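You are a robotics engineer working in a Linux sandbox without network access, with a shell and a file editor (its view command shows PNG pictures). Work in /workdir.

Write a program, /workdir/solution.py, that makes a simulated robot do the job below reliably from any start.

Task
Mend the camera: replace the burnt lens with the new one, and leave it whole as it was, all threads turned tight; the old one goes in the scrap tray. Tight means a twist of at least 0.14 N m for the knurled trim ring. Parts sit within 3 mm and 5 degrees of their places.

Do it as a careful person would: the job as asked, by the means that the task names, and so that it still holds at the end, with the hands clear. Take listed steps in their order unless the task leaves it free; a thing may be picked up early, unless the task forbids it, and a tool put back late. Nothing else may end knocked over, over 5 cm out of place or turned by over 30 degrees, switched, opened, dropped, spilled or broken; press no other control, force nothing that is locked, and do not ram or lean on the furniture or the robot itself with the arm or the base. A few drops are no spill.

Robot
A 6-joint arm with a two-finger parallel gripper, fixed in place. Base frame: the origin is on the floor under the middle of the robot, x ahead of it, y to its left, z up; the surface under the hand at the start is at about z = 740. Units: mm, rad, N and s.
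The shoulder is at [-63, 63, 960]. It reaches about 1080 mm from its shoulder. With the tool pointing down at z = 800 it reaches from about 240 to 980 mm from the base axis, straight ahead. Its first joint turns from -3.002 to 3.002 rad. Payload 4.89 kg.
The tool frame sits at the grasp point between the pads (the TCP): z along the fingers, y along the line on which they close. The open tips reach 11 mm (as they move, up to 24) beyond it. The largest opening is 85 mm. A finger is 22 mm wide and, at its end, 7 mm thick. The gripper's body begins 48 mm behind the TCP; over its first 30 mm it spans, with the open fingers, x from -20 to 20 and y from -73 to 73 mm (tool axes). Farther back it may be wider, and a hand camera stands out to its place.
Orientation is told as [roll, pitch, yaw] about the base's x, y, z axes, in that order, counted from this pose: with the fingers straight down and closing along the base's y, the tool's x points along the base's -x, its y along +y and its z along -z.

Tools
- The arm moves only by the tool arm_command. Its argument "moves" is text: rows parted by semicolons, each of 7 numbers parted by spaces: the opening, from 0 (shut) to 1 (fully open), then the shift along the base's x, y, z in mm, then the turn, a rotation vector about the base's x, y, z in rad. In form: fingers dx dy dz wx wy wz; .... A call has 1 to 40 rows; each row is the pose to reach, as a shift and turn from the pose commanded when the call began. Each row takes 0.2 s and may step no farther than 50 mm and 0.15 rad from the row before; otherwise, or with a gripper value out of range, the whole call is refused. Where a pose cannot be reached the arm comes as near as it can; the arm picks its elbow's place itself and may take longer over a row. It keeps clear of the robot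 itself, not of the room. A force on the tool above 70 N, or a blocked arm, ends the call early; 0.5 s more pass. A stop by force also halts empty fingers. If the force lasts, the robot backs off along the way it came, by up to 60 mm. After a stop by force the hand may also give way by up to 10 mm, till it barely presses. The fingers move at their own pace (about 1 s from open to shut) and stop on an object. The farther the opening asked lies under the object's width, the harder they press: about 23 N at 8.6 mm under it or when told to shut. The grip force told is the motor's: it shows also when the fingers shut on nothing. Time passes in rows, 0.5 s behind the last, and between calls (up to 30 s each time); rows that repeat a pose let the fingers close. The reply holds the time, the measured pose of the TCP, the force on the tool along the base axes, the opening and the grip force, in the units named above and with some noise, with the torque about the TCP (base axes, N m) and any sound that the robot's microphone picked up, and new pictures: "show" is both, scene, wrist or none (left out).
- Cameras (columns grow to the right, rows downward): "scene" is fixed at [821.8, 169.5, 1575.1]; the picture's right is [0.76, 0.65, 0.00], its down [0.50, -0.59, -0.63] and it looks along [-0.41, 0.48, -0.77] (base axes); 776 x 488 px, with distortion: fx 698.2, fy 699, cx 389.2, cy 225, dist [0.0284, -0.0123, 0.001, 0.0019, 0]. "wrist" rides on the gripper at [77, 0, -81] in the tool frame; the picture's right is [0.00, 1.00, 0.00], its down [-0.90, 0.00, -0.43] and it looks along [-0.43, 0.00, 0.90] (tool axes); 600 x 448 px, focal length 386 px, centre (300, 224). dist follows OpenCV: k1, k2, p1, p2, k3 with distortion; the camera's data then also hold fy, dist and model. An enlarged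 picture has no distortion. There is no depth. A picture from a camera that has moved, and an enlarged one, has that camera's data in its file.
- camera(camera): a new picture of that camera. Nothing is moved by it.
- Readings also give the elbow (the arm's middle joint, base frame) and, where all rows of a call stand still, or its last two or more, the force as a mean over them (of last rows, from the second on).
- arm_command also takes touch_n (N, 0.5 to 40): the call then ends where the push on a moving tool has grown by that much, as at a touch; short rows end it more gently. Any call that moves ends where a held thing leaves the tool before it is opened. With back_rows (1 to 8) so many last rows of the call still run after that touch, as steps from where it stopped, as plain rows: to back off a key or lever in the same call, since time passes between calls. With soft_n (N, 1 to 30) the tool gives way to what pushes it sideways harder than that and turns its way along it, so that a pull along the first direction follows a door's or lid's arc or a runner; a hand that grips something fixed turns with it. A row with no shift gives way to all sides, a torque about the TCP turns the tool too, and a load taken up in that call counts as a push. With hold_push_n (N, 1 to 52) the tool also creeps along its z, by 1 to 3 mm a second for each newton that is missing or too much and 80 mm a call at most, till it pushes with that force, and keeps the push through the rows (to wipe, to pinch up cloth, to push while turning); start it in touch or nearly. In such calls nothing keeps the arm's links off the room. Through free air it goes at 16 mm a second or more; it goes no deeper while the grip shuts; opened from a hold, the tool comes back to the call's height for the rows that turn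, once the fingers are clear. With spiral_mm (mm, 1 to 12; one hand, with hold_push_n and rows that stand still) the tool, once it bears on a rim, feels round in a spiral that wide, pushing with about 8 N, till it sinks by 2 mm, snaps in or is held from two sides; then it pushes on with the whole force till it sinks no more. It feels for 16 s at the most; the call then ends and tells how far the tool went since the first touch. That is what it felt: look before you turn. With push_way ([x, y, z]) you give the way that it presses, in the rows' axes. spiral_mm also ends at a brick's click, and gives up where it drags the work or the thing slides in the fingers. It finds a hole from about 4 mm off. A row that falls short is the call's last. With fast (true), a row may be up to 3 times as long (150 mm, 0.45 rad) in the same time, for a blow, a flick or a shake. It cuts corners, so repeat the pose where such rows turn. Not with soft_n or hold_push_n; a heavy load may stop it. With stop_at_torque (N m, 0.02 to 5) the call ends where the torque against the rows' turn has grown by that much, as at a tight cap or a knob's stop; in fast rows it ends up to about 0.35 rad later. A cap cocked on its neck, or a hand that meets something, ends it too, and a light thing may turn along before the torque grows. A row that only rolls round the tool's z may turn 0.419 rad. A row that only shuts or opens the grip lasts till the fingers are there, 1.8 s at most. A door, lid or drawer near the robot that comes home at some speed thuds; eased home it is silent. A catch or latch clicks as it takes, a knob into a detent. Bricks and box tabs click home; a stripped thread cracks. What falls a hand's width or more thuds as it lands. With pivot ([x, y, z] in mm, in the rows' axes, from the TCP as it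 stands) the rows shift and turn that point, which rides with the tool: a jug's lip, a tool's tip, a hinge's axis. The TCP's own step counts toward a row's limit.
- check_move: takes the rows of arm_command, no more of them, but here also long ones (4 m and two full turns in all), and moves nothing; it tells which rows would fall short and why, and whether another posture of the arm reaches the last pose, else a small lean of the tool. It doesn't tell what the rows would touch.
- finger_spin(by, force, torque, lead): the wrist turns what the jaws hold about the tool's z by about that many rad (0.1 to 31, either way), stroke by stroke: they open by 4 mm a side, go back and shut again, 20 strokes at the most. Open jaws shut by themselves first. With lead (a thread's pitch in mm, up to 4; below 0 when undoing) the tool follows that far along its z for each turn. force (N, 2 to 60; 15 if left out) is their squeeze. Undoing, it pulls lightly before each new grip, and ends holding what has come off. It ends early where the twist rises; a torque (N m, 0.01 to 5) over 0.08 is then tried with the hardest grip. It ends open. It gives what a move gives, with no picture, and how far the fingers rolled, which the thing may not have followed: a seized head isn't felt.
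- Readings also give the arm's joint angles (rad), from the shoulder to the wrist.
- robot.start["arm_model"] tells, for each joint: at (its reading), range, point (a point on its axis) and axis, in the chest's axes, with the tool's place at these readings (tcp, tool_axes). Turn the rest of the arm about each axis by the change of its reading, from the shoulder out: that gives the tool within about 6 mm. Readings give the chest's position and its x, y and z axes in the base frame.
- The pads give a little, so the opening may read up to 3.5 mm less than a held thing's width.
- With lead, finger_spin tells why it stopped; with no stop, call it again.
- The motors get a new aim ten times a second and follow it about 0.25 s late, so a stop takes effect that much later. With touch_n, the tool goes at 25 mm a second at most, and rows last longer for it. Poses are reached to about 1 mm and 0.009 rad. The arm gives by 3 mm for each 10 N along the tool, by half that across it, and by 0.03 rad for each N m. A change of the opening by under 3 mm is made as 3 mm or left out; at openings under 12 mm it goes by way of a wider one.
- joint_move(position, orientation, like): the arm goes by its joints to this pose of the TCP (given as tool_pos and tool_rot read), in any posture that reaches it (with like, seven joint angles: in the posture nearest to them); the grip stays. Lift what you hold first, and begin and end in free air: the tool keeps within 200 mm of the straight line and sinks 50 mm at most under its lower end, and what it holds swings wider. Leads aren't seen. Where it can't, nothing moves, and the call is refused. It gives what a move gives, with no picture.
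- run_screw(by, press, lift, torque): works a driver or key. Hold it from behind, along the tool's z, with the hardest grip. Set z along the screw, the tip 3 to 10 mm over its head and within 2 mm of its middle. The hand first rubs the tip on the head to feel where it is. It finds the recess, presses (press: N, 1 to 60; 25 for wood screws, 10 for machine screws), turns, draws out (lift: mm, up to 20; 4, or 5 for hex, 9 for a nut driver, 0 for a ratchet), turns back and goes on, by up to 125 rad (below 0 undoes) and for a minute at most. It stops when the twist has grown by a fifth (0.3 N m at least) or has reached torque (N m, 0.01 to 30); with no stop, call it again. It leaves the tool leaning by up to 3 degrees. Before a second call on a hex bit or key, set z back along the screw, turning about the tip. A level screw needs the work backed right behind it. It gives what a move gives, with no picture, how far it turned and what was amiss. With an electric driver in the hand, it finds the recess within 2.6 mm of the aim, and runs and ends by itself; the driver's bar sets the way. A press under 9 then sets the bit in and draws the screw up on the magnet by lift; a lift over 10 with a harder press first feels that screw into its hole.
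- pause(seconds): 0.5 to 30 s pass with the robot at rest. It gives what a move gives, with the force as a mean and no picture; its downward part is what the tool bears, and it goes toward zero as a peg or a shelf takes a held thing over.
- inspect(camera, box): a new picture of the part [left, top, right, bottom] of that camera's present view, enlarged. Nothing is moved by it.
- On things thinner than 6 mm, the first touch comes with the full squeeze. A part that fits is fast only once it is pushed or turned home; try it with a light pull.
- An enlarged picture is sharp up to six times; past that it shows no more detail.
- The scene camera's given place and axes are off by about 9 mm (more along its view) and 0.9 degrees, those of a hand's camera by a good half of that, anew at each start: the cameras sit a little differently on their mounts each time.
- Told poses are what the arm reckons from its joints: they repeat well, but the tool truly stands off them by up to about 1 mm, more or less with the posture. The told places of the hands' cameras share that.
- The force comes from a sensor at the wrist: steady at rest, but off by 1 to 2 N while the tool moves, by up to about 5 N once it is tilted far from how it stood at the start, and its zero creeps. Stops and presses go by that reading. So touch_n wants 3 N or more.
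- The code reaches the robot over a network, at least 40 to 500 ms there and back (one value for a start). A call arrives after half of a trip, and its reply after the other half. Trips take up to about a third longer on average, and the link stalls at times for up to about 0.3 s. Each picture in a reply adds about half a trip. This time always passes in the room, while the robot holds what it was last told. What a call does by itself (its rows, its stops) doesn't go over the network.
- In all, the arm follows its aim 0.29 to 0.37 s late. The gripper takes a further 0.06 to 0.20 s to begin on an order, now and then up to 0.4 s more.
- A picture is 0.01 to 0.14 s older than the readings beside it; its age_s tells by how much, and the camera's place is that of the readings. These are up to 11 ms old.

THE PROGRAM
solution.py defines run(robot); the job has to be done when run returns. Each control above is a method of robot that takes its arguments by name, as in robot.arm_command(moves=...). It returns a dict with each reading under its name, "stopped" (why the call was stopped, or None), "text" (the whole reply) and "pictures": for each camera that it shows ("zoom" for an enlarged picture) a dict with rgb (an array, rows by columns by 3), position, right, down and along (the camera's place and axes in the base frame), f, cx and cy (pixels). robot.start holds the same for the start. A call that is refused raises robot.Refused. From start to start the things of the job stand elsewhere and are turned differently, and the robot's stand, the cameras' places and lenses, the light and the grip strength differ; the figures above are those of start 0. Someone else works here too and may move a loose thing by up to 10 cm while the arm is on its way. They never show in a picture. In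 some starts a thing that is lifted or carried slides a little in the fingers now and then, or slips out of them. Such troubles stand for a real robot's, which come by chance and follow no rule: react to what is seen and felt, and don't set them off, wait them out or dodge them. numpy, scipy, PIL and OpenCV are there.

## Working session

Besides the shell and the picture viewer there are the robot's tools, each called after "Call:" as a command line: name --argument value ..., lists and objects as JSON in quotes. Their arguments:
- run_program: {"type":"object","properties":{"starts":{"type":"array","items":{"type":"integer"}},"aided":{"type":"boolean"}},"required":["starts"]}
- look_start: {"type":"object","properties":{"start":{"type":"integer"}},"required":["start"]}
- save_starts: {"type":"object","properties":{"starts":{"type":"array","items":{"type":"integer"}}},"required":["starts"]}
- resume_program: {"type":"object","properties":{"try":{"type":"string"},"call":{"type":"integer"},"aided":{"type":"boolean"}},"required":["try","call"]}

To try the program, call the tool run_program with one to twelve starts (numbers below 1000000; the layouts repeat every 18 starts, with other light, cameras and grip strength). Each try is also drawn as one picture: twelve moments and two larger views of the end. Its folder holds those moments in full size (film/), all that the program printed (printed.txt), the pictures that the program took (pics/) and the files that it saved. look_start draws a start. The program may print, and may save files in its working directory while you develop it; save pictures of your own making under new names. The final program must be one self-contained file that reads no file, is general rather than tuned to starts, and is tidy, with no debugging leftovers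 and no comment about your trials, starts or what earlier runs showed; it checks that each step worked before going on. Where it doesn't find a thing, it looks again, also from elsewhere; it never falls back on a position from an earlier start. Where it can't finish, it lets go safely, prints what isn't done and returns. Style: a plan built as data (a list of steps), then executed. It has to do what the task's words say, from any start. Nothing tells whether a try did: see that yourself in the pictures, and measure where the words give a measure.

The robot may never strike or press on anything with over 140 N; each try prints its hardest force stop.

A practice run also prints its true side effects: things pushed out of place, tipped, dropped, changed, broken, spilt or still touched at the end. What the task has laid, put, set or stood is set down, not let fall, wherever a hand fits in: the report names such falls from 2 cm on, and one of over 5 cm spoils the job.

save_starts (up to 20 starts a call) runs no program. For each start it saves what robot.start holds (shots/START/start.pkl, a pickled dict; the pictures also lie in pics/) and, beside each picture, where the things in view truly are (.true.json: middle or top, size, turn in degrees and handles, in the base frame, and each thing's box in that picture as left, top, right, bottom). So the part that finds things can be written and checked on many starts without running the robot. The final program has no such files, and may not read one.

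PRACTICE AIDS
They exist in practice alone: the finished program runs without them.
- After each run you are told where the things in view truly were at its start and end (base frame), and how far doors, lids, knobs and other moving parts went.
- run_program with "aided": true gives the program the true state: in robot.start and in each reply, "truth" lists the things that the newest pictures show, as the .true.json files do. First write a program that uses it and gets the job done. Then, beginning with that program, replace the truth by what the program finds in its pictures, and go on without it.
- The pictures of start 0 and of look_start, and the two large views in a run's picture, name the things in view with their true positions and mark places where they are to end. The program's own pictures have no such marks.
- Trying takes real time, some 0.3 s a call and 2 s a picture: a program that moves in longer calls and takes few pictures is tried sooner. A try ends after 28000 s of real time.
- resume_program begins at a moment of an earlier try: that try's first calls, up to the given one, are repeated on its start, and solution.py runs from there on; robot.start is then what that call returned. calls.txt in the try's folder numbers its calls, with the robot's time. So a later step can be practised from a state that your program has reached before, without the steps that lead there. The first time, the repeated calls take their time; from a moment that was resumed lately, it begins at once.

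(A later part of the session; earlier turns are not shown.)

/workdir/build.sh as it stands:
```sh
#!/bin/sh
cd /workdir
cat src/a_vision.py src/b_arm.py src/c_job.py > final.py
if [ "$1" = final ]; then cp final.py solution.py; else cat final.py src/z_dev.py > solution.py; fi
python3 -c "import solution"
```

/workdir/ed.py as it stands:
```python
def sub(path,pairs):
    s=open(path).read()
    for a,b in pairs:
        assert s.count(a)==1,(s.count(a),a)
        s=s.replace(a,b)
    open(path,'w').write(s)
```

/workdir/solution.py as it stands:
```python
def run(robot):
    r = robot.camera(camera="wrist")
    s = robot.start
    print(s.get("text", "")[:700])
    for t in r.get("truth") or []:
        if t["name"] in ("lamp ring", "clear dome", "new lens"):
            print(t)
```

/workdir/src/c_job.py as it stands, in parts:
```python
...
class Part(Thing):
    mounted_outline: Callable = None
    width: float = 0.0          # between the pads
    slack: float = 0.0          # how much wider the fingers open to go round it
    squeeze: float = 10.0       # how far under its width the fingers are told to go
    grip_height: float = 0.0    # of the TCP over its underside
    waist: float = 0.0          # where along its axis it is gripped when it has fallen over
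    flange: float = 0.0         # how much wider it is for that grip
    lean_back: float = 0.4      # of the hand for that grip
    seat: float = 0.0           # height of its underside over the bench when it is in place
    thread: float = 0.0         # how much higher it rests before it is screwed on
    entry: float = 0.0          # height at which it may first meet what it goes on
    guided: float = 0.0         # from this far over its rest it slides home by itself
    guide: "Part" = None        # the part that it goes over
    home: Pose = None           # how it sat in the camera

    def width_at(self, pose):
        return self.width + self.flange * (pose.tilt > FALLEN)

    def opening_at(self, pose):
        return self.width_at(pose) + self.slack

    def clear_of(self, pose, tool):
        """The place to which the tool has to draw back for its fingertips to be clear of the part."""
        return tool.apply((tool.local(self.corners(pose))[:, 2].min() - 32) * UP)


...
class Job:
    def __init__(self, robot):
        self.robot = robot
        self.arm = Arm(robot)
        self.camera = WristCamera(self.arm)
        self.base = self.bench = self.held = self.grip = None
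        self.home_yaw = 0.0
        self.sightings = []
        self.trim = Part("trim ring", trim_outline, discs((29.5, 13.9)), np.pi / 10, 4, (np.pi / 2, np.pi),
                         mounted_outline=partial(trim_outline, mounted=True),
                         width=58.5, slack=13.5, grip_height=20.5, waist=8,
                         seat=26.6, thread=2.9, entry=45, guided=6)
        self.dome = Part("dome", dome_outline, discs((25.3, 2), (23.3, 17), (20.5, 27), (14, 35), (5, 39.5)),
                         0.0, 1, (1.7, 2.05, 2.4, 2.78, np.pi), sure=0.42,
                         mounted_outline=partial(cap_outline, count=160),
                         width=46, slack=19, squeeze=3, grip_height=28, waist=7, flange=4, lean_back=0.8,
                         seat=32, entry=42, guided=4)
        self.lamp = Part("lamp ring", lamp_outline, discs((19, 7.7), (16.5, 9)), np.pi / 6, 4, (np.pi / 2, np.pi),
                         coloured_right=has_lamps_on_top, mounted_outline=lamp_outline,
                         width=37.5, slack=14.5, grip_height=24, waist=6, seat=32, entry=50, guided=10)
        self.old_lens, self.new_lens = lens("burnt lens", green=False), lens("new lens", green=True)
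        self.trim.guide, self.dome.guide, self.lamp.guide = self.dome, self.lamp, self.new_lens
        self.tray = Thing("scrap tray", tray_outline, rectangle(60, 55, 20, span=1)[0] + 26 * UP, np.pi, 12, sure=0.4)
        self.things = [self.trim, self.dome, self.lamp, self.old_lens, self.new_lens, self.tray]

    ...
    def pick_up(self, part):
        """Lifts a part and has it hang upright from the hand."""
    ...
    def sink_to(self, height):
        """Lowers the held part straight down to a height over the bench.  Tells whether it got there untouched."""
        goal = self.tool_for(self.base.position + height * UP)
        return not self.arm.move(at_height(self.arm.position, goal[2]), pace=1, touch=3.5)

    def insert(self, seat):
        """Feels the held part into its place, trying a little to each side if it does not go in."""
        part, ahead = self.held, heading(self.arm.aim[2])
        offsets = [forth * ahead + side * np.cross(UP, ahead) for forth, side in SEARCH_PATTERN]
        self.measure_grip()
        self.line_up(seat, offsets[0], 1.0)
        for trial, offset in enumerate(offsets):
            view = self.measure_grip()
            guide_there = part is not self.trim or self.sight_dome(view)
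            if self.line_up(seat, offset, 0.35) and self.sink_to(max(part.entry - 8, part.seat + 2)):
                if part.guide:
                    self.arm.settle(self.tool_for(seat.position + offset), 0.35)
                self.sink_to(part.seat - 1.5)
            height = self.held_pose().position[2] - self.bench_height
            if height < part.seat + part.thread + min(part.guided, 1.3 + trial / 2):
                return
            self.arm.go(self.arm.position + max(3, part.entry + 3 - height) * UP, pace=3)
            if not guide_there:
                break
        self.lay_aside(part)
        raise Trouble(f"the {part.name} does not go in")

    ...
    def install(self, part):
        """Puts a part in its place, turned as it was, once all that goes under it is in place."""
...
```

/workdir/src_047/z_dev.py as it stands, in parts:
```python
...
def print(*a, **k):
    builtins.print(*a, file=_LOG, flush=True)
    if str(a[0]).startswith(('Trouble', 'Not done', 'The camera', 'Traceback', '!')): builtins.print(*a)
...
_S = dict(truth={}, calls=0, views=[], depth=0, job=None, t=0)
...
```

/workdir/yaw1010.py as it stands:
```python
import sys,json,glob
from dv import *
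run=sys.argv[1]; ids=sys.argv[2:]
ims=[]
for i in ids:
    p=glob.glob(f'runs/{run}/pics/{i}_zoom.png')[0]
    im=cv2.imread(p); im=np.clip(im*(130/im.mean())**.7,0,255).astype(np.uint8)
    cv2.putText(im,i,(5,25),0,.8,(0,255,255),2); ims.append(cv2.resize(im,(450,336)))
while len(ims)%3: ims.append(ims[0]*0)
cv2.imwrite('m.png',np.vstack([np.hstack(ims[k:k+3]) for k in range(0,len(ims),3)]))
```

Call:
resume_program --try "047_start1010" --call 238 --aided true

```text
start 1010: the program ran to its end; ended at 421 s after 1 calls; force stops 0; side effects: none; picture: runs/052_start1010/film.png
truly, at the start (base frame, mm): new lens middle [490.0, 611.0, 752.0], turned -134.0 degrees; lamp ring middle [510.0, 710.0, 776.0], turned 0.0 degrees; clear dome middle [510.0, 710.0, 792.0], turned 0.0 degrees; knurled trim ring middle [510.0, 710.0, 774.0], turned 0.0 degrees; burnt lens middle [510.0, 710.0, 778.0], turned 0.0 degrees; wdc scrap top [373.0, 632.0, 744.0], turned 163.0 degrees; scrap tray middle [373.0, 632.0, 753.0], turned 163.0 degrees
truly, at the end (base frame, mm): new lens middle [511.0, 710.0, 778.0], turned -180.0 degrees; lamp ring middle [510.0, 709.0, 776.0], turned -22.0 degrees; clear dome middle [510.0, 709.0, 792.0], turned -12.0 degrees; knurled trim ring middle [568.0, 554.0, 747.0], turned -1.0 degrees; burnt lens middle [373.0, 631.0, 756.0], turned 0.0 degrees; wdc scrap top [373.0, 632.0, 744.0], turned 163.0 degrees; scrap tray middle [373.0, 632.0, 753.0], turned 163.0 degrees; camera parts holder middle [695.0, 730.0, 743.0], turned 0.0 degrees; leaflet middle [569.0, 976.0, 873.0], turned -1.0 degrees; switch plate middle [160.0, 720.0, 756.0], turned 0.0 degrees; plate holder middle [160.0, 720.0, 747.0],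 turned 0.0 degrees; keypad board middle [160.0, 640.0, 764.0], turned 0.0 degrees; volume knob middle [160.0, 795.0, 753.0], turned 0.0 degrees
time_s: 420.7
tool_pos: [509.7, 710.2, 797.3]
tool_rot: [0.002, -0.002, 0.955]
force: [-0.4, -0.5, 0.1]
mean force: [-0.36, -0.68, 1.09]
torque: [0.08, -0.04, -0.02]
opening: 65.1
grip_force: 0.2
joint angles: [0.845, 1.026, 0.0, 0.913, 1.941, 1.567, -0.108]
elbow: [296.0, 277.0, 1180.1]
joints allow a turn about the tool's z of: [3.142, -2.793]
chest position: [-0.1, 0.2, 959.9]
chest axes: [[1.0, 0.0, 0.0], [0.0, 1.0, 0.0], [0.0, 0.0, 1.0]]
{'name': 'new lens', 'centre': [511.0, 710.0, 778.0], 'size': [24.0, 24.0, 24.0], 'yaw': -180.0, 'tilt': 0, 'foot_top_z': [766.0, 790.0]}
{'name': 'lamp ring', 'centre': [510.0, 709.0, 776.0], 'size': [38.0, 38.0, 8.0], 'yaw': -22.0, 'tilt': 0, 'foot_top_z': [772.0, 780.0]}
{'name': 'clear dome', 'centre': [510.0, 709.0, 792.0], 'size': [51.0, 51.0, 40.0], 'yaw': -12.0, 'tilt': 0, 'foot_top_z': [772.0, 811.0]}
```

```bash
cd /workdir && python3 - <<'E'
from ed import sub
sub('src/c_job.py',[
('''    guided: float = 0.0         # from this far over its rest it slides home by itself
''','''    guided: float = 0.0         # from this far over its rest it slides home by itself
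    press: float = 1.5          # how far past its seat it is pushed; a lightly held part would cock
'''),
('''                         seat=32, entry=42, guided=4)''','''                         seat=32, entry=42, guided=4, press=-0.5)'''),
('''                self.sink_to(part.seat - 1.5)''','''                self.sink_to(part.seat - part.press)'''),
])
E
cat > h_dome.py <<'E'

# ---- dome seating test
def _cycle(job, press):
    T = lambda n: _S['truth'][n]
    job.dome.press = press
    job.pick_up(job.dome)
    before = T('lamp ring')['yaw'], T('clear dome')['yaw']
    job.install(job.dome)
    l, d = T('lamp ring'), T('clear dome')
    print('! press %.1f bench %.1f: lamp %+.0f dome %+.0f' % (press, job.bench_height, l['yaw'] - before[0], d['yaw'] - before[1]), l['centre'][:2], d['centre'], d['tilt'])
_plan0 = _plan
def _plan(job):
    s = _plan0(job)
    return s[:5] + [s[5]] + [('cycle', _cycle, p) for p in (2.5, -0.5, 1.5, -1.0, 0.3) * 4]
E
./build.sh && cat h_dome.py >> solution.py
```

```text
(no output)
```

Call:
run_program --starts '[1010,1007]' --aided true

```text
start 1010: the program ran to its end; ended at 956 s after 639 calls; force stops 0; side effects: none; picture: runs/053_start1010/film.png
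truly, at the start (base frame, mm): new lens middle [490.0, 611.0, 752.0], turned -134.0 degrees; lamp ring middle [510.0, 710.0, 776.0], turned 0.0 degrees; clear dome middle [510.0, 710.0, 792.0], turned 0.0 degrees; knurled trim ring middle [510.0, 710.0, 774.0], turned 0.0 degrees; burnt lens middle [510.0, 710.0, 778.0], turned 0.0 degrees; wdc scrap top [373.0, 632.0, 744.0], turned 163.0 degrees; scrap tray middle [373.0, 632.0, 753.0], turned 163.0 degrees
truly, at the end (base frame, mm): new lens middle [490.0, 611.0, 752.0], turned -134.0 degrees; lamp ring middle [511.0, 710.0, 776.0], turned -1.0 degrees; clear dome middle [510.0, 710.0, 792.0], turned -3.0 degrees; knurled trim ring middle [565.0, 554.0, 747.0], turned -1.0 degrees; burnt lens middle [511.0, 710.0, 778.0], turned 0.0 degrees; wdc scrap top [373.0, 632.0, 744.0], turned 163.0 degrees; scrap tray middle [373.0, 632.0, 753.0], turned 163.0 degrees; camera parts holder middle [695.0, 730.0, 743.0], turned 0.0 degrees; leaflet middle [569.0, 976.0, 873.0], turned -1.0 degrees; switch plate middle [160.0, 720.0, 756.0], turned 0.0 degrees; keypad board middle [160.0, 640.0, 764.0], turned 0.0 degrees; plate holder middle [160.0, 720.0, 747.0], turned 0.0 degrees; volume knob middle [160.0, 795.0, 753.0], turned 0.0 degrees
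! press 2.5 bench 739.4: lamp -1 dome -6 [511.0, 711.0] [512.0, 712.0, 792.0] 0
! press -0.5 bench 739.4: lamp +0 dome +0 [511.0, 711.0] [511.0, 711.0, 792.0] 0
! press 1.5 bench 739.4: lamp +1 dome +1 [511.0, 711.0] [510.0, 710.0, 792.0] 0
! press -1.0 bench 739.4: lamp +0 dome +0 [511.0, 710.0] [510.0, 710.0, 792.0] 0
! press 0.3 bench 739.4: lamp +0 dome +0 [511.0, 710.0] [511.0, 710.0, 792.0] 0
! press 2.5 bench 739.4: lamp +0 dome +0 [511.0, 710.0] [510.0, 710.0, 792.0] 0
! press -0.5 bench 739.4: lamp +0 dome +1 [511.0, 710.0] [510.0, 710.0, 792.0] 0
! press 1.5 bench 739.4: lamp -1 dome +8 [511.0, 710.0] [511.0, 712.0, 792.0] 0
! press -1.0 bench 739.4: lamp +1 dome +0 [511.0, 711.0] [510.0, 710.0, 792.0] 0
! press 0.3 bench 739.4: lamp -1 dome -1 [511.0, 711.0] [510.0, 710.0, 792.0] 0
! press 2.5 bench 739.4: lamp +0 dome +0 [511.0, 711.0] [510.0, 710.0, 792.0] 0
! press -0.5 bench 739.4: lamp +0 dome +0 [511.0, 711.0] [510.0, 710.0, 792.0] 0
! press 1.5 bench 739.4: lamp +0 dome -1 [511.0, 710.0] [510.0, 710.0, 792.0] 0
! press -1.0 bench 739.4: lamp +0 dome +0 [511.0, 710.0] [510.0, 710.0, 792.0] 0
! press 0.3 bench 739.4: lamp +0 dome +0 [511.0, 710.0] [510.0, 710.0, 792.0] 0
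! press 2.5 bench 739.4: lamp +0 dome +0 [511.0, 710.0] [510.0, 710.0, 792.0] 0
! press -0.5 bench 739.4: lamp +0 dome -1 [511.0, 710.0] [510.0, 710.0, 792.0] 0
! press 1.5 bench 739.4: lamp +0 dome +0 [511.0, 710.0] [511.0, 710.0, 792.0] 0
! press -1.0 bench 739.4: lamp +0 dome +0 [511.0, 710.0] [511.0, 710.0, 792.0] 0
! press 0.3 bench 739.4: lamp +0 dome +0 [511.0, 710.0] [510.0, 710.0, 792.0] 0
The camera is mended.

start 1007: the program ran to its end; ended at 1063 s after 679 calls; force stops 0; side effects: none; picture: runs/053_start1007/film.png
truly, at the start (base frame, mm): new lens middle [353.0, 602.0, 752.0], turned -106.0 degrees; lamp ring middle [510.0, 660.0, 776.0], turned 0.0 degrees; clear dome middle [510.0, 660.0, 792.0], turned 0.0 degrees; knurled trim ring middle [510.0, 660.0, 774.0], turned 0.0 degrees; burnt lens middle [510.0, 660.0, 778.0], turned 0.0 degrees; wdc scrap top [340.0, 710.0, 744.0], turned 0.0 degrees; keypad board middle [160.0, 590.0, 764.0], turned 0.0 degrees; switch plate middle [160.0, 670.0, 756.0], turned 0.0 degrees; keypad case middle [-20.0, 650.0, 750.0], turned 0.0 degrees; plate holder middle [160.0, 670.0, 747.0], turned 0.0 degrees; volume knob middle [160.0, 745.0, 753.0], turned 0.0 degrees; scrap tray middle [340.0, 710.0, 753.0], turned 0.0 degrees
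truly, at the end (base frame, mm): new lens middle [353.0, 602.0, 752.0], turned -106.0 degrees; lamp ring middle [510.0, 660.0, 776.0], turned 0.0 degrees; clear dome middle [510.0, 660.0, 792.0], turned -4.0 degrees; knurled trim ring middle [511.0, 535.0, 747.0], turned 0.0 degrees; burnt lens middle [510.0, 660.0, 778.0], turned 0.0 degrees; wdc scrap top [340.0, 710.0, 744.0], turned 0.0 degrees; scrap tray middle [340.0, 710.0, 753.0], turned 0.0 degrees; camera parts holder middle [695.0, 680.0, 743.0], turned 0.0 degrees; leaflet middle [531.0, 939.0, 873.0], turned -1.0 degrees; switch plate middle [160.0, 670.0, 756.0], turned 0.0 degrees; keypad board middle [160.0, 590.0, 764.0], turned 0.0 degrees; plate holder middle [160.0, 670.0, 747.0], turned 0.0 degrees; volume knob middle [160.0, 745.0, 753.0], turned 0.0 degrees
! press 2.5 bench 739.8: lamp +0 dome +0 [510.0, 660.0] [510.0, 660.0, 792.0] 0
! press -0.5 bench 739.8: lamp +0 dome +0 [510.0, 660.0] [510.0, 660.0, 792.0] 0
! press 1.5 bench 739.8: lamp +0 dome +0 [510.0, 660.0] [510.0, 660.0, 792.0] 0
! press -1.0 bench 739.8: lamp +0 dome -1 [510.0, 660.0] [510.0, 660.0, 792.0] 0
! press 0.3 bench 739.8: lamp +0 dome +0 [510.0, 660.0] [510.0, 661.0, 792.0] 0
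! press 2.5 bench 739.8: lamp +0 dome +2 [510.0, 660.0] [510.0, 660.0, 792.0] 0
! press -0.5 bench 739.8: lamp +0 dome +0 [510.0, 660.0] [510.0, 660.0, 792.0] 0
! press 1.5 bench 739.8: lamp +0 dome +0 [510.0, 660.0] [510.0, 661.0, 792.0] 0
! press -1.0 bench 739.8: lamp +0 dome +1 [510.0, 660.0] [510.0, 660.0, 792.0] 0
! press 0.3 bench 739.8: lamp +0 dome -1 [510.0, 660.0] [510.0, 660.0, 792.0] 0
! press 2.5 bench 739.8: lamp +0 dome +0 [510.0, 660.0] [511.0, 660.0, 792.0] 0
! press -0.5 bench 739.8: lamp +0 dome +0 [510.0, 660.0] [510.0, 660.0, 792.0] 0
! press 1.5 bench 739.8: lamp +0 dome +0 [510.0, 660.0] [510.0, 659.0, 792.0] 0
! press -1.0 bench 739.8: lamp +0 dome +0 [510.0, 660.0] [511.0, 661.0, 792.0] 0
! press 0.3 bench 739.8: lamp +0 dome +0 [510.0, 660.0] [510.0, 660.0, 792.0] 0
! press 2.5 bench 739.8: lamp +0 dome +0 [510.0, 660.0] [511.0, 660.0, 792.0] 0
! press -0.5 bench 739.8: lamp +0 dome +2 [510.0, 660.0] [511.0, 659.0, 792.0] 0
! press 1.5 bench 739.8: lamp +0 dome -5 [510.0, 660.0] [510.0, 661.0, 792.0] 0
! press -1.0 bench 739.8: lamp +0 dome +0 [510.0, 660.0] [510.0, 661.0, 792.0] 0
! press 0.3 bench 739.8: lamp +0 dome +0 [510.0, 660.0] [510.0, 660.0, 792.0] 0
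The camera is mended.
```

```bash
cd /workdir && ./build.sh final && cp -r src src_054 && cmp final.py solution.py && diff final_047.py solution.py; md5sum solution.py
```

```text
724a725
>     press: float = 1.5          # how far past its seat it is pushed; a lightly held part would cock
880c881
<                          seat=32, entry=42, guided=4)
---
>                          seat=32, entry=42, guided=4, press=-0.5)
1415c1416
<                 self.sink_to(part.seat - 1.5)
---
>                 self.sink_to(part.seat - part.press)
02b00c7fe61f0def04af07f4ea17e21f  solution.py
```

Call:
run_program --starts '[2000,2001,2002,2003,2004,2005,2006,2007,2008,2009,2010,2011]' --aided false

```text
start 2000: the program ran to its end; ended at 536 s after 284 calls; force stops 0; side effects: none; picture: runs/054_start2000/film.png
truly, at the start (base frame, mm): new lens middle [490.0, 611.0, 752.0], turned -134.0 degrees; lamp ring middle [510.0, 710.0, 776.0], turned 0.0 degrees; clear dome middle [510.0, 710.0, 792.0], turned 0.0 degrees; knurled trim ring middle [510.0, 710.0, 774.0], turned 0.0 degrees; burnt lens middle [510.0, 710.0, 778.0], turned 0.0 degrees; wdc scrap top [373.0, 632.0, 744.0], turned 163.0 degrees; scrap tray middle [373.0, 632.0, 753.0], turned 163.0 degrees
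truly, at the end (base frame, mm): new lens middle [510.0, 710.0, 778.0], turned -180.0 degrees; lamp ring middle [511.0, 710.0, 776.0], turned 1.0 degrees; clear dome middle [511.0, 710.0, 792.0], turned -1.0 degrees; knurled trim ring middle [510.0, 710.0, 774.0], turned -1.0 degrees; burnt lens middle [372.0, 632.0, 756.0], turned 0.0 degrees; wdc scrap top [373.0, 632.0, 744.0], turned 163.0 degrees; scrap tray middle [373.0, 632.0, 753.0], turned 163.0 degrees; keypad board middle [160.0, 640.0, 764.0], turned 0.0 degrees; switch plate middle [160.0, 720.0, 756.0], turned 0.0 degrees; plate holder middle [160.0, 720.0, 747.0], turned 0.0 degrees; camera parts holder middle [695.0, 730.0, 743.0], turned 0.0 degrees; volume knob middle [160.0, 795.0, 753.0], turned 0.0 degrees; leaflet middle [569.0, 976.0, 873.0], turned -1.0 degrees
The camera is mended.

start 2001: the program ran to its end; ended at 665 s after 296 calls; force stops 0; side effects: none; picture: runs/054_start2001/film.png
truly, at the start (base frame, mm): new lens middle [723.0, 554.0, 752.0], turned -93.0 degrees; lamp ring middle [660.0, 660.0, 776.0], turned 0.0 degrees; clear dome middle [660.0, 660.0, 792.0], turned 0.0 degrees; knurled trim ring middle [660.0, 660.0, 774.0], turned 0.0 degrees; burnt lens middle [660.0, 660.0, 778.0], turned 0.0 degrees; wdc scrap top [567.0, 510.0, 744.0], turned -9.0 degrees; keypad case middle [130.0, 650.0, 750.0], turned 0.0 degrees; keypad board middle [310.0, 590.0, 764.0], turned 0.0 degrees; switch plate middle [310.0, 670.0, 756.0], turned 0.0 degrees; plate holder middle [310.0, 670.0, 747.0], turned 0.0 degrees; volume knob middle [310.0, 745.0, 753.0], turned 0.0 degrees; leaflet middle [130.0, 949.0, 873.0], turned 0.0 degrees
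truly, at the end (base frame, mm): new lens middle [660.0, 660.0, 778.0], turned -90.0 degrees; lamp ring middle [660.0, 660.0, 776.0], turned 0.0 degrees; clear dome middle [660.0, 660.0, 792.0], turned -1.0 degrees; knurled trim ring middle [660.0, 660.0, 774.0], turned -2.0 degrees; burnt lens middle [566.0, 510.0, 756.0], turned 0.0 degrees; wdc scrap top [567.0, 510.0, 744.0], turned -9.0 degrees; scrap tray middle [567.0, 510.0, 753.0], turned -9.0 degrees; keypad board middle [310.0, 590.0, 764.0], turned 0.0 degrees; switch plate middle [310.0, 670.0, 756.0], turned 0.0 degrees; plate holder middle [310.0, 670.0, 747.0], turned 0.0 degrees; camera parts holder middle [845.0, 680.0, 743.0], turned 0.0 degrees; leaflet middle [727.0, 933.0, 873.0], turned 3.0 degrees
The camera is mended.

start 2002: the program ran to its end; ended at 595 s after 278 calls; force stops 0; side effects: none; picture: runs/054_start2002/film.png
truly, at the start (base frame, mm): new lens middle [480.0, 579.0, 752.0], turned -25.0 degrees; lamp ring middle [610.0, 660.0, 776.0], turned 0.0 degrees; clear dome middle [610.0, 660.0, 792.0], turned 0.0 degrees; knurled trim ring middle [610.0, 660.0, 774.0], turned 0.0 degrees; burnt lens middle [610.0, 660.0, 778.0], turned 0.0 degrees; wdc scrap top [440.0, 710.0, 744.0], turned 0.0 degrees
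truly, at the end (base frame, mm): new lens middle [610.0, 660.0, 778.0], turned 0.0 degrees; lamp ring middle [610.0, 660.0, 776.0], turned 0.0 degrees; clear dome middle [610.0, 660.0, 792.0], turned -3.0 degrees; knurled trim ring middle [610.0, 660.0, 774.0], turned -1.0 degrees; burnt lens middle [440.0, 709.0, 756.0], turned 0.0 degrees; wdc scrap top [440.0, 710.0, 744.0], turned 0.0 degrees; scrap tray middle [440.0, 710.0, 753.0], turned 0.0 degrees; keypad board middle [260.0, 590.0, 764.0], turned 0.0 degrees; switch plate middle [260.0, 670.0, 756.0], turned 0.0 degrees; plate holder middle [260.0, 670.0, 747.0], turned 0.0 degrees; volume knob middle [260.0, 745.0, 753.0], turned 0.0 degrees; camera parts holder middle [795.0, 680.0, 743.0], turned 0.0 degrees; leaflet middle [646.0, 931.0, 873.0], turned -2.0 degrees
The camera is mended.

start 2003: the program ran to its end; ended at 584 s after 285 calls; force stops 0; side effects: none; picture: runs/054_start2003/film.png
truly, at the start (base frame, mm): new lens middle [482.0, 611.0, 752.0], turned 90.0 degrees; lamp ring middle [560.0, 710.0, 776.0], turned 0.0 degrees; clear dome middle [560.0, 710.0, 792.0], turned 0.0 degrees; knurled trim ring middle [560.0, 710.0, 774.0], turned 0.0 degrees; burnt lens middle [560.0, 710.0, 778.0], turned 0.0 degrees; wdc scrap top [381.0, 677.0, 744.0], turned 14.0 degrees; keypad case middle [30.0, 700.0, 750.0], turned 0.0 degrees; keypad board middle [210.0, 640.0, 764.0], turned 0.0 degrees; switch plate middle [210.0, 720.0, 756.0], turned 0.0 degrees; plate holder middle [210.0, 720.0, 747.0], turned 0.0 degrees
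truly, at the end (base frame, mm): new lens middle [561.0, 710.0, 778.0], turned 90.0 degrees; lamp ring middle [560.0, 710.0, 776.0], turned 0.0 degrees; clear dome middle [560.0, 710.0, 792.0], turned 0.0 degrees; knurled trim ring middle [560.0, 710.0, 774.0], turned -2.0 degrees; burnt lens middle [385.0, 657.0, 756.0], turned 0.0 degrees; wdc scrap top [381.0, 677.0, 744.0], turned 14.0 degrees; scrap tray middle [381.0, 677.0, 753.0], turned 14.0 degrees; keypad board middle [210.0, 640.0, 764.0], turned 0.0 degrees; switch plate middle [210.0, 720.0, 756.0], turned 0.0 degrees; plate holder middle [210.0, 720.0, 747.0], turned 0.0 degrees; camera parts holder middle [745.0, 730.0, 743.0], turned 0.0 degrees; volume knob middle [210.0, 795.0, 753.0], turned 0.0 degrees; leaflet middle [631.0, 965.0, 873.0], turned 0.0 degrees
The camera is mended.

start 2004: the program ran to its end; ended at 612 s after 303 calls; force stops 0; side effects: none; picture: runs/054_start2004/film.png
truly, at the start (base frame, mm): new lens middle [487.0, 571.0, 752.0], turned -121.0 degrees; lamp ring middle [560.0, 660.0, 776.0], turned 0.0 degrees; clear dome middle [560.0, 660.0, 792.0], turned 0.0 degrees; knurled trim ring middle [560.0, 660.0, 774.0], turned 0.0 degrees; burnt lens middle [560.0, 660.0, 778.0], turned 0.0 degrees; wdc scrap top [390.0, 710.0, 744.0], turned 0.0 degrees; keypad board middle [210.0, 590.0, 764.0], turned 0.0 degrees; switch plate middle [210.0, 670.0, 756.0], turned 0.0 degrees; plate holder middle [210.0, 670.0, 747.0], turned 0.0 degrees
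truly, at the end (base frame, mm): new lens middle [560.0, 660.0, 778.0], turned 180.0 degrees; lamp ring middle [560.0, 660.0, 776.0], turned 0.0 degrees; clear dome middle [561.0, 660.0, 792.0], turned -2.0 degrees; knurled trim ring middle [560.0, 660.0, 774.0], turned -1.0 degrees; burnt lens middle [390.0, 709.0, 756.0], turned 0.0 degrees; wdc scrap top [390.0, 710.0, 744.0], turned 0.0 degrees; scrap tray middle [390.0, 710.0, 753.0], turned 0.0 degrees; keypad board middle [210.0, 590.0, 764.0], turned 0.0 degrees; switch plate middle [210.0, 670.0, 756.0], turned 0.0 degrees; plate holder middle [210.0, 670.0, 747.0], turned 0.0 degrees; camera parts holder middle [745.0, 680.0, 743.0], turned 0.0 degrees; volume knob middle [210.0, 745.0, 753.0], turned 0.0 degrees; leaflet middle [672.0, 922.0, 873.0], turned 2.0 degrees
The camera is mended.

start 2005: the program ran to its end; ended at 608 s after 292 calls; force stops 0; side effects: none; picture: runs/054_start2005/film.png
truly, at the start (base frame, mm): new lens middle [500.0, 754.0, 752.0], turned 169.0 degrees; lamp ring middle [510.0, 660.0, 776.0], turned 0.0 degrees; clear dome middle [510.0, 660.0, 792.0], turned 0.0 degrees; knurled trim ring middle [510.0, 660.0, 774.0], turned 0.0 degrees; burnt lens middle [510.0, 660.0, 778.0], turned 0.0 degrees; wdc scrap top [340.0, 710.0, 744.0], turned 0.0 degrees
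truly, at the end (base frame, mm): new lens middle [510.0, 660.0, 778.0], turned 180.0 degrees; lamp ring middle [510.0, 660.0, 776.0], turned 0.0 degrees; clear dome middle [510.0, 660.0, 792.0], turned -2.0 degrees; knurled trim ring middle [510.0, 660.0, 774.0], turned -1.0 degrees; burnt lens middle [340.0, 710.0, 756.0], turned 0.0 degrees; wdc scrap top [340.0, 710.0, 744.0], turned 0.0 degrees; scrap tray middle [340.0, 710.0, 753.0], turned 0.0 degrees; keypad board middle [160.0, 590.0, 764.0], turned 0.0 degrees; switch plate middle [160.0, 670.0, 756.0], turned 0.0 degrees; plate holder middle [160.0, 670.0, 747.0], turned 0.0 degrees; camera parts holder middle [695.0, 680.0, 743.0], turned 0.0 degrees; volume knob middle [160.0, 745.0, 753.0], turned 0.0 degrees; leaflet middle [553.0, 914.0, 873.0], turned 0.0 degrees
The camera is mended.

start 2006: the program ran to its end; ended at 595 s after 282 calls; force stops 0; side effects: none; picture: runs/054_start2006/film.png
truly, at the start (base frame, mm): new lens middle [493.0, 746.0, 752.0], turned -95.0 degrees; lamp ring middle [610.0, 660.0, 776.0], turned 0.0 degrees; clear dome middle [610.0, 660.0, 792.0], turned 0.0 degrees; knurled trim ring middle [610.0, 660.0, 774.0], turned 0.0 degrees; burnt lens middle [610.0, 660.0, 778.0], turned 0.0 degrees; wdc scrap top [463.0, 513.0, 744.0], turned 170.0 degrees
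truly, at the end (base frame, mm): new lens middle [610.0, 660.0, 778.0], turned -90.0 degrees; lamp ring middle [610.0, 660.0, 776.0], turned 0.0 degrees; clear dome middle [610.0, 660.0, 792.0], turned 0.0 degrees; knurled trim ring middle [610.0, 660.0, 774.0], turned -1.0 degrees; burnt lens middle [462.0, 513.0, 756.0], turned 0.0 degrees; wdc scrap top [463.0, 513.0, 744.0], turned 170.0 degrees; scrap tray middle [463.0, 513.0, 753.0], turned 170.0 degrees; keypad board middle [260.0, 590.0, 764.0], turned 0.0 degrees; switch plate middle [260.0, 670.0, 756.0], turned 0.0 degrees; plate holder middle [260.0, 670.0, 747.0], turned 0.0 degrees; volume knob middle [260.0, 745.0, 753.0], turned 0.0 degrees; camera parts holder middle [795.0, 680.0, 743.0], turned 0.0 degrees; leaflet middle [600.0, 933.0, 873.0], turned 1.0 degrees
The camera is mended.

start 2007: the program ran to its end; ended at 536 s after 277 calls; force stops 0; side effects: none; picture: runs/054_start2007/film.png
truly, at the start (base frame, mm): new lens middle [597.0, 494.0, 752.0], turned 146.0 degrees; lamp ring middle [610.0, 660.0, 776.0], turned 0.0 degrees; clear dome middle [610.0, 660.0, 792.0], turned 0.0 degrees; knurled trim ring middle [610.0, 660.0, 774.0], turned 0.0 degrees; burnt lens middle [610.0, 660.0, 778.0], turned 0.0 degrees; wdc scrap top [435.0, 580.0, 744.0], turned 71.0 degrees; keypad board middle [260.0, 590.0, 764.0], turned 0.0 degrees; switch plate middle [260.0, 670.0, 756.0], turned 0.0 degrees; keypad case middle [80.0, 650.0, 750.0], turned 0.0 degrees; plate holder middle [260.0, 670.0, 747.0], turned 0.0 degrees; scrap tray middle [435.0, 580.0, 753.0], turned 71.0 degrees; volume knob middle [260.0, 745.0, 753.0], turned 0.0 degrees
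truly, at the end (base frame, mm): new lens middle [610.0, 660.0, 778.0], turned 90.0 degrees; lamp ring middle [610.0, 660.0, 776.0], turned 0.0 degrees; clear dome middle [610.0, 660.0, 792.0], turned -1.0 degrees; knurled trim ring middle [610.0, 660.0, 774.0], turned -1.0 degrees; burnt lens middle [434.0, 580.0, 756.0], turned 0.0 degrees; wdc scrap top [435.0, 580.0, 744.0], turned 71.0 degrees; scrap tray middle [435.0, 580.0, 753.0], turned 71.0 degrees; keypad board middle [260.0, 590.0, 764.0], turned 0.0 degrees; plate holder middle [260.0, 670.0, 747.0], turned 0.0 degrees; volume knob middle [260.0, 745.0, 753.0], turned 0.0 degrees; camera parts holder middle [795.0, 680.0, 743.0], turned 0.0 degrees; leaflet middle [717.0, 926.0, 873.0], turned 0.0 degrees
The camera is mended.

start 2008: the program ran to its end; ended at 542 s after 273 calls; force stops 0; side effects: none; picture: runs/054_start2008/film.png
truly, at the start (base frame, mm): new lens middle [564.0, 591.0, 752.0], turned 56.0 degrees; lamp ring middle [610.0, 660.0, 776.0], turned 0.0 degrees; clear dome middle [610.0, 660.0, 792.0], turned 0.0 degrees; knurled trim ring middle [610.0, 660.0, 774.0], turned 0.0 degrees; burnt lens middle [610.0, 660.0, 778.0], turned 0.0 degrees; wdc scrap top [444.0, 588.0, 744.0], turned -91.0 degrees; keypad board middle [260.0, 590.0, 764.0], turned 0.0 degrees; scrap tray middle [444.0, 588.0, 753.0], turned -91.0 degrees; switch plate middle [260.0, 670.0, 756.0], turned 0.0 degrees; plate holder middle [260.0, 670.0, 747.0], turned 0.0 degrees; volume knob middle [260.0, 745.0, 753.0], turned 0.0 degrees; keypad case middle [80.0, 650.0, 750.0], turned 0.0 degrees
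truly, at the end (base frame, mm): new lens middle [610.0, 660.0, 778.0], turned 0.0 degrees; lamp ring middle [610.0, 660.0, 776.0], turned 0.0 degrees; clear dome middle [610.0, 660.0, 792.0], turned 0.0 degrees; knurled trim ring middle [610.0, 660.0, 774.0], turned 1.0 degrees; burnt lens middle [445.0, 588.0, 756.0], turned 0.0 degrees; wdc scrap top [444.0, 588.0, 744.0], turned -91.0 degrees; scrap tray middle [444.0, 588.0, 753.0], turned -91.0 degrees; keypad board middle [260.0, 590.0, 764.0], turned 0.0 degrees; switch plate middle [260.0, 670.0, 756.0], turned 0.0 degrees; plate holder middle [260.0, 670.0, 747.0], turned 0.0 degrees; volume knob middle [260.0, 745.0, 753.0], turned 0.0 degrees; camera parts holder middle [795.0, 680.0, 743.0], turned 0.0 degrees; leaflet middle [656.0, 925.0, 873.0], turned 1.0 degrees
The camera is mended.

start 2009: the program ran to its end; ended at 552 s after 275 calls; force stops 0; side effects: none; picture: runs/054_start2009/film.png
truly, at the start (base frame, mm): new lens middle [404.0, 533.0, 752.0], turned -22.0 degrees; lamp ring middle [560.0, 660.0, 776.0], turned 0.0 degrees; clear dome middle [560.0, 660.0, 792.0], turned 0.0 degrees; knurled trim ring middle [560.0, 660.0, 774.0], turned 0.0 degrees; burnt lens middle [560.0, 660.0, 778.0], turned 0.0 degrees; wdc scrap top [390.0, 710.0, 744.0], turned 0.0 degrees
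truly, at the end (base frame, mm): new lens middle [560.0, 660.0, 778.0], turned 0.0 degrees; lamp ring middle [560.0, 660.0, 776.0], turned 0.0 degrees; clear dome middle [561.0, 660.0, 792.0], turned -1.0 degrees; knurled trim ring middle [560.0, 660.0, 774.0], turned -1.0 degrees; burnt lens middle [390.0, 710.0, 756.0], turned 0.0 degrees; wdc scrap top [390.0, 710.0, 744.0], turned 0.0 degrees; scrap tray middle [390.0, 710.0, 753.0], turned 0.0 degrees; keypad board middle [210.0, 590.0, 764.0], turned 0.0 degrees; switch plate middle [210.0, 670.0, 756.0], turned 0.0 degrees; plate holder middle [210.0, 670.0, 747.0], turned 0.0 degrees; camera parts holder middle [745.0, 680.0, 743.0], turned 0.0 degrees; volume knob middle [210.0, 745.0, 753.0], turned 0.0 degrees; leaflet middle [654.0, 917.0, 873.0], turned 0.0 degrees
The camera is mended.

start 2010: the program ran to its end; ended at 649 s after 280 calls; force stops 0; side effects: none; picture: runs/054_start2010/film.png
truly, at the start (base frame, mm): new lens middle [448.0, 565.0, 752.0], turned -166.0 degrees; lamp ring middle [610.0, 660.0, 776.0], turned 0.0 degrees; clear dome middle [610.0, 660.0, 792.0], turned 0.0 degrees; knurled trim ring middle [610.0, 660.0, 774.0], turned 0.0 degrees; burnt lens middle [610.0, 660.0, 778.0], turned 0.0 degrees; wdc scrap top [440.0, 710.0, 744.0], turned 0.0 degrees; keypad board middle [260.0, 590.0, 764.0], turned 0.0 degrees; switch plate middle [260.0, 670.0, 756.0], turned 0.0 degrees; plate holder middle [260.0, 670.0, 747.0], turned 0.0 degrees; keypad case middle [80.0, 650.0, 750.0], turned 0.0 degrees; volume knob middle [260.0, 745.0, 753.0], turned 0.0 degrees; scrap tray middle [440.0, 710.0, 753.0], turned 0.0 degrees; leaflet middle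 [80.0, 949.0, 873.0], turned 0.0 degrees
truly, at the end (base frame, mm): new lens middle [610.0, 660.0, 778.0], turned -180.0 degrees; lamp ring middle [610.0, 660.0, 776.0], turned 0.0 degrees; clear dome middle [610.0, 660.0, 792.0], turned -5.0 degrees; knurled trim ring middle [610.0, 660.0, 774.0], turned -1.0 degrees; burnt lens middle [439.0, 710.0, 756.0], turned 0.0 degrees; wdc scrap top [440.0, 710.0, 744.0], turned 0.0 degrees; scrap tray middle [440.0, 710.0, 753.0], turned 0.0 degrees; keypad board middle [260.0, 590.0, 764.0], turned 0.0 degrees; switch plate middle [260.0, 670.0, 756.0], turned 0.0 degrees; plate holder middle [260.0, 670.0, 747.0], turned 0.0 degrees; volume knob middle [260.0, 745.0, 753.0], turned 0.0 degrees; camera parts holder middle [795.0, 680.0, 743.0], turned 0.0 degrees; leaflet middle [597.0, 937.0, 873.0], turned -4.0 degrees
The camera is mended.

start 2011: the program ran to its end; ended at 595 s after 274 calls; force stops 0; side effects: none; picture: runs/054_start2011/film.png
truly, at the start (base frame, mm): new lens middle [479.0, 511.0, 752.0], turned -144.0 degrees; lamp ring middle [610.0, 660.0, 776.0], turned 0.0 degrees; clear dome middle [610.0, 660.0, 792.0], turned 0.0 degrees; knurled trim ring middle [610.0, 660.0, 774.0], turned 0.0 degrees; burnt lens middle [610.0, 660.0, 778.0], turned 0.0 degrees; wdc scrap top [443.0, 630.0, 744.0], turned 88.0 degrees; keypad board middle [260.0, 590.0, 764.0], turned 0.0 degrees; switch plate middle [260.0, 670.0, 756.0], turned 0.0 degrees; plate holder middle [260.0, 670.0, 747.0], turned 0.0 degrees; scrap tray middle [443.0, 630.0, 753.0], turned 88.0 degrees; keypad case middle [80.0, 650.0, 750.0], turned 0.0 degrees; volume knob middle [260.0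, 745.0, 753.0], turned 0.0 degrees
truly, at the end (base frame, mm): new lens middle [610.0, 660.0, 778.0], turned -180.0 degrees; lamp ring middle [610.0, 660.0, 776.0], turned 0.0 degrees; clear dome middle [610.0, 660.0, 792.0], turned 0.0 degrees; knurled trim ring middle [610.0, 660.0, 774.0], turned -1.0 degrees; burnt lens middle [442.0, 629.0, 756.0], turned 0.0 degrees; wdc scrap top [443.0, 630.0, 744.0], turned 88.0 degrees; scrap tray middle [443.0, 630.0, 753.0], turned 88.0 degrees; keypad board middle [260.0, 590.0, 764.0], turned 0.0 degrees; switch plate middle [260.0, 670.0, 756.0], turned 0.0 degrees; plate holder middle [260.0, 670.0, 747.0], turned 0.0 degrees; camera parts holder middle [795.0, 680.0, 743.0], turned 0.0 degrees; leaflet middle [701.0, 927.0, 873.0], turned -2.0 degrees
The camera is mended.
```

```bash
cd /workdir && ls runs/054_start2003/pics | grep png | tr '\n' ' '; echo; grep -v arm_command runs/054_start2003/calls.txt | awk '{printf "%s:%s:%s ", $1,$2,$4}' | cut -c1-1300
```

```text
000_scene.png 000_wrist.png 001_wrist.png 002_scene.png 006_wrist.png 007_zoom.png 010_zoom.png 013_zoom.png 015_zoom.png 019_zoom.png 022_zoom.png 026_wrist.png 027_zoom.png 029_zoom.png 033_wrist.png 036_wrist.png 039_wrist.png 044_wrist.png 054_zoom.png 074_zoom.png 079_wrist.png 080_zoom.png 087_zoom.png 092_zoom.png 101_zoom.png 106_wrist.png 107_zoom.png 114_zoom.png 118_zoom.png 126_zoom.png 131_wrist.png 132_zoom.png 139_zoom.png 143_zoom.png 149_zoom.png 153_zoom.png 155_zoom.png 162_zoom.png 167_zoom.png 168_zoom.png 173_zoom.png 176_zoom.png 178_zoom.png 180_zoom.png 186_zoom.png 191_zoom.png 195_zoom.png 198_zoom.png 203_zoom.png 205_zoom.png 210_zoom.png 215_zoom.png 218_zoom.png 220_zoom.png 236_zoom.png 239_zoom.png 243_zoom.png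 250_zoom.png 253_zoom.png 255_zoom.png 274_zoom.png 276_zoom.png 281_zoom.png 286_zoom.png 289_zoom.png 292_zoom.png 299_zoom.png 303_zoom.png 314_zoom.png 319_zoom.png 320_zoom.png 
1:0.1:camera 2:0.4:camera 3:4.2:check_move 5:8.0:camera 6:8.7:inspect 9:12.3:inspect 11:14.2:inspect 13:17.9:inspect 16:24.7:inspect 18:28.4:inspect 19:28.8:check_move 22:31.9:camera 23:33.2:inspect 24:35.9:inspect 25:36.3:check_move 27:38.5:camera 28:38.8:check_move 30:41.0:camera 31:41.2:check_move 33:43.4:camera 35:45.8:check_move 37:48.6:camera 44:62.0:inspect 56:151.3:finger_spin 59:154.7:inspect 60:155.5:check_move 63:162.0:camera 64:162.3:inspect 70:176.6:inspect 74:182.0:inspect 82:195.9:inspect 83:196.3:check_move 86:200.8:camera 87:201.1:inspect 93:213.9:inspect 97:218.8:inspect 104:231.5:inspect 105:232.0:check_move 108:236.5:camera 109:236.8:inspect 115:249.1:inspect 119:255.1:inspect 124:263.4:inspect 125:263.7:check_move 128:267.9:inspect 130:269.8:inspect 136:281.2:inspect 138:284.5:check_move 141:287.1:inspect 142:287.6:inspect 146:296.0:inspect 149:302.9:inspect 151:306.6:inspect 153:308.1:inspect 158:315.7:inspect 163:324.2:inspect 166:328.6:inspect 169:332.8:inspect 174:340.6:inspect 176:343.2:inspect 180:350.4:inspect 185:358.1:inspect 188:363.5:inspect 190:365.6:inspect 204:392.6:inspect 207:395.4:inspect 211:401.4:inspect 217:412.8:inspect 220:418.0:inspect 222:420.4:inspect 240:452.6:inspect 242:454.2:inspect 246:461.4:inspect 251:469.8:inspect 254:474.9:in
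```

```bash
cd /workdir && python3 yaw1010.py 054_start2003 027 153 155 162 167 168 319 320
```

```text
(no output)
```

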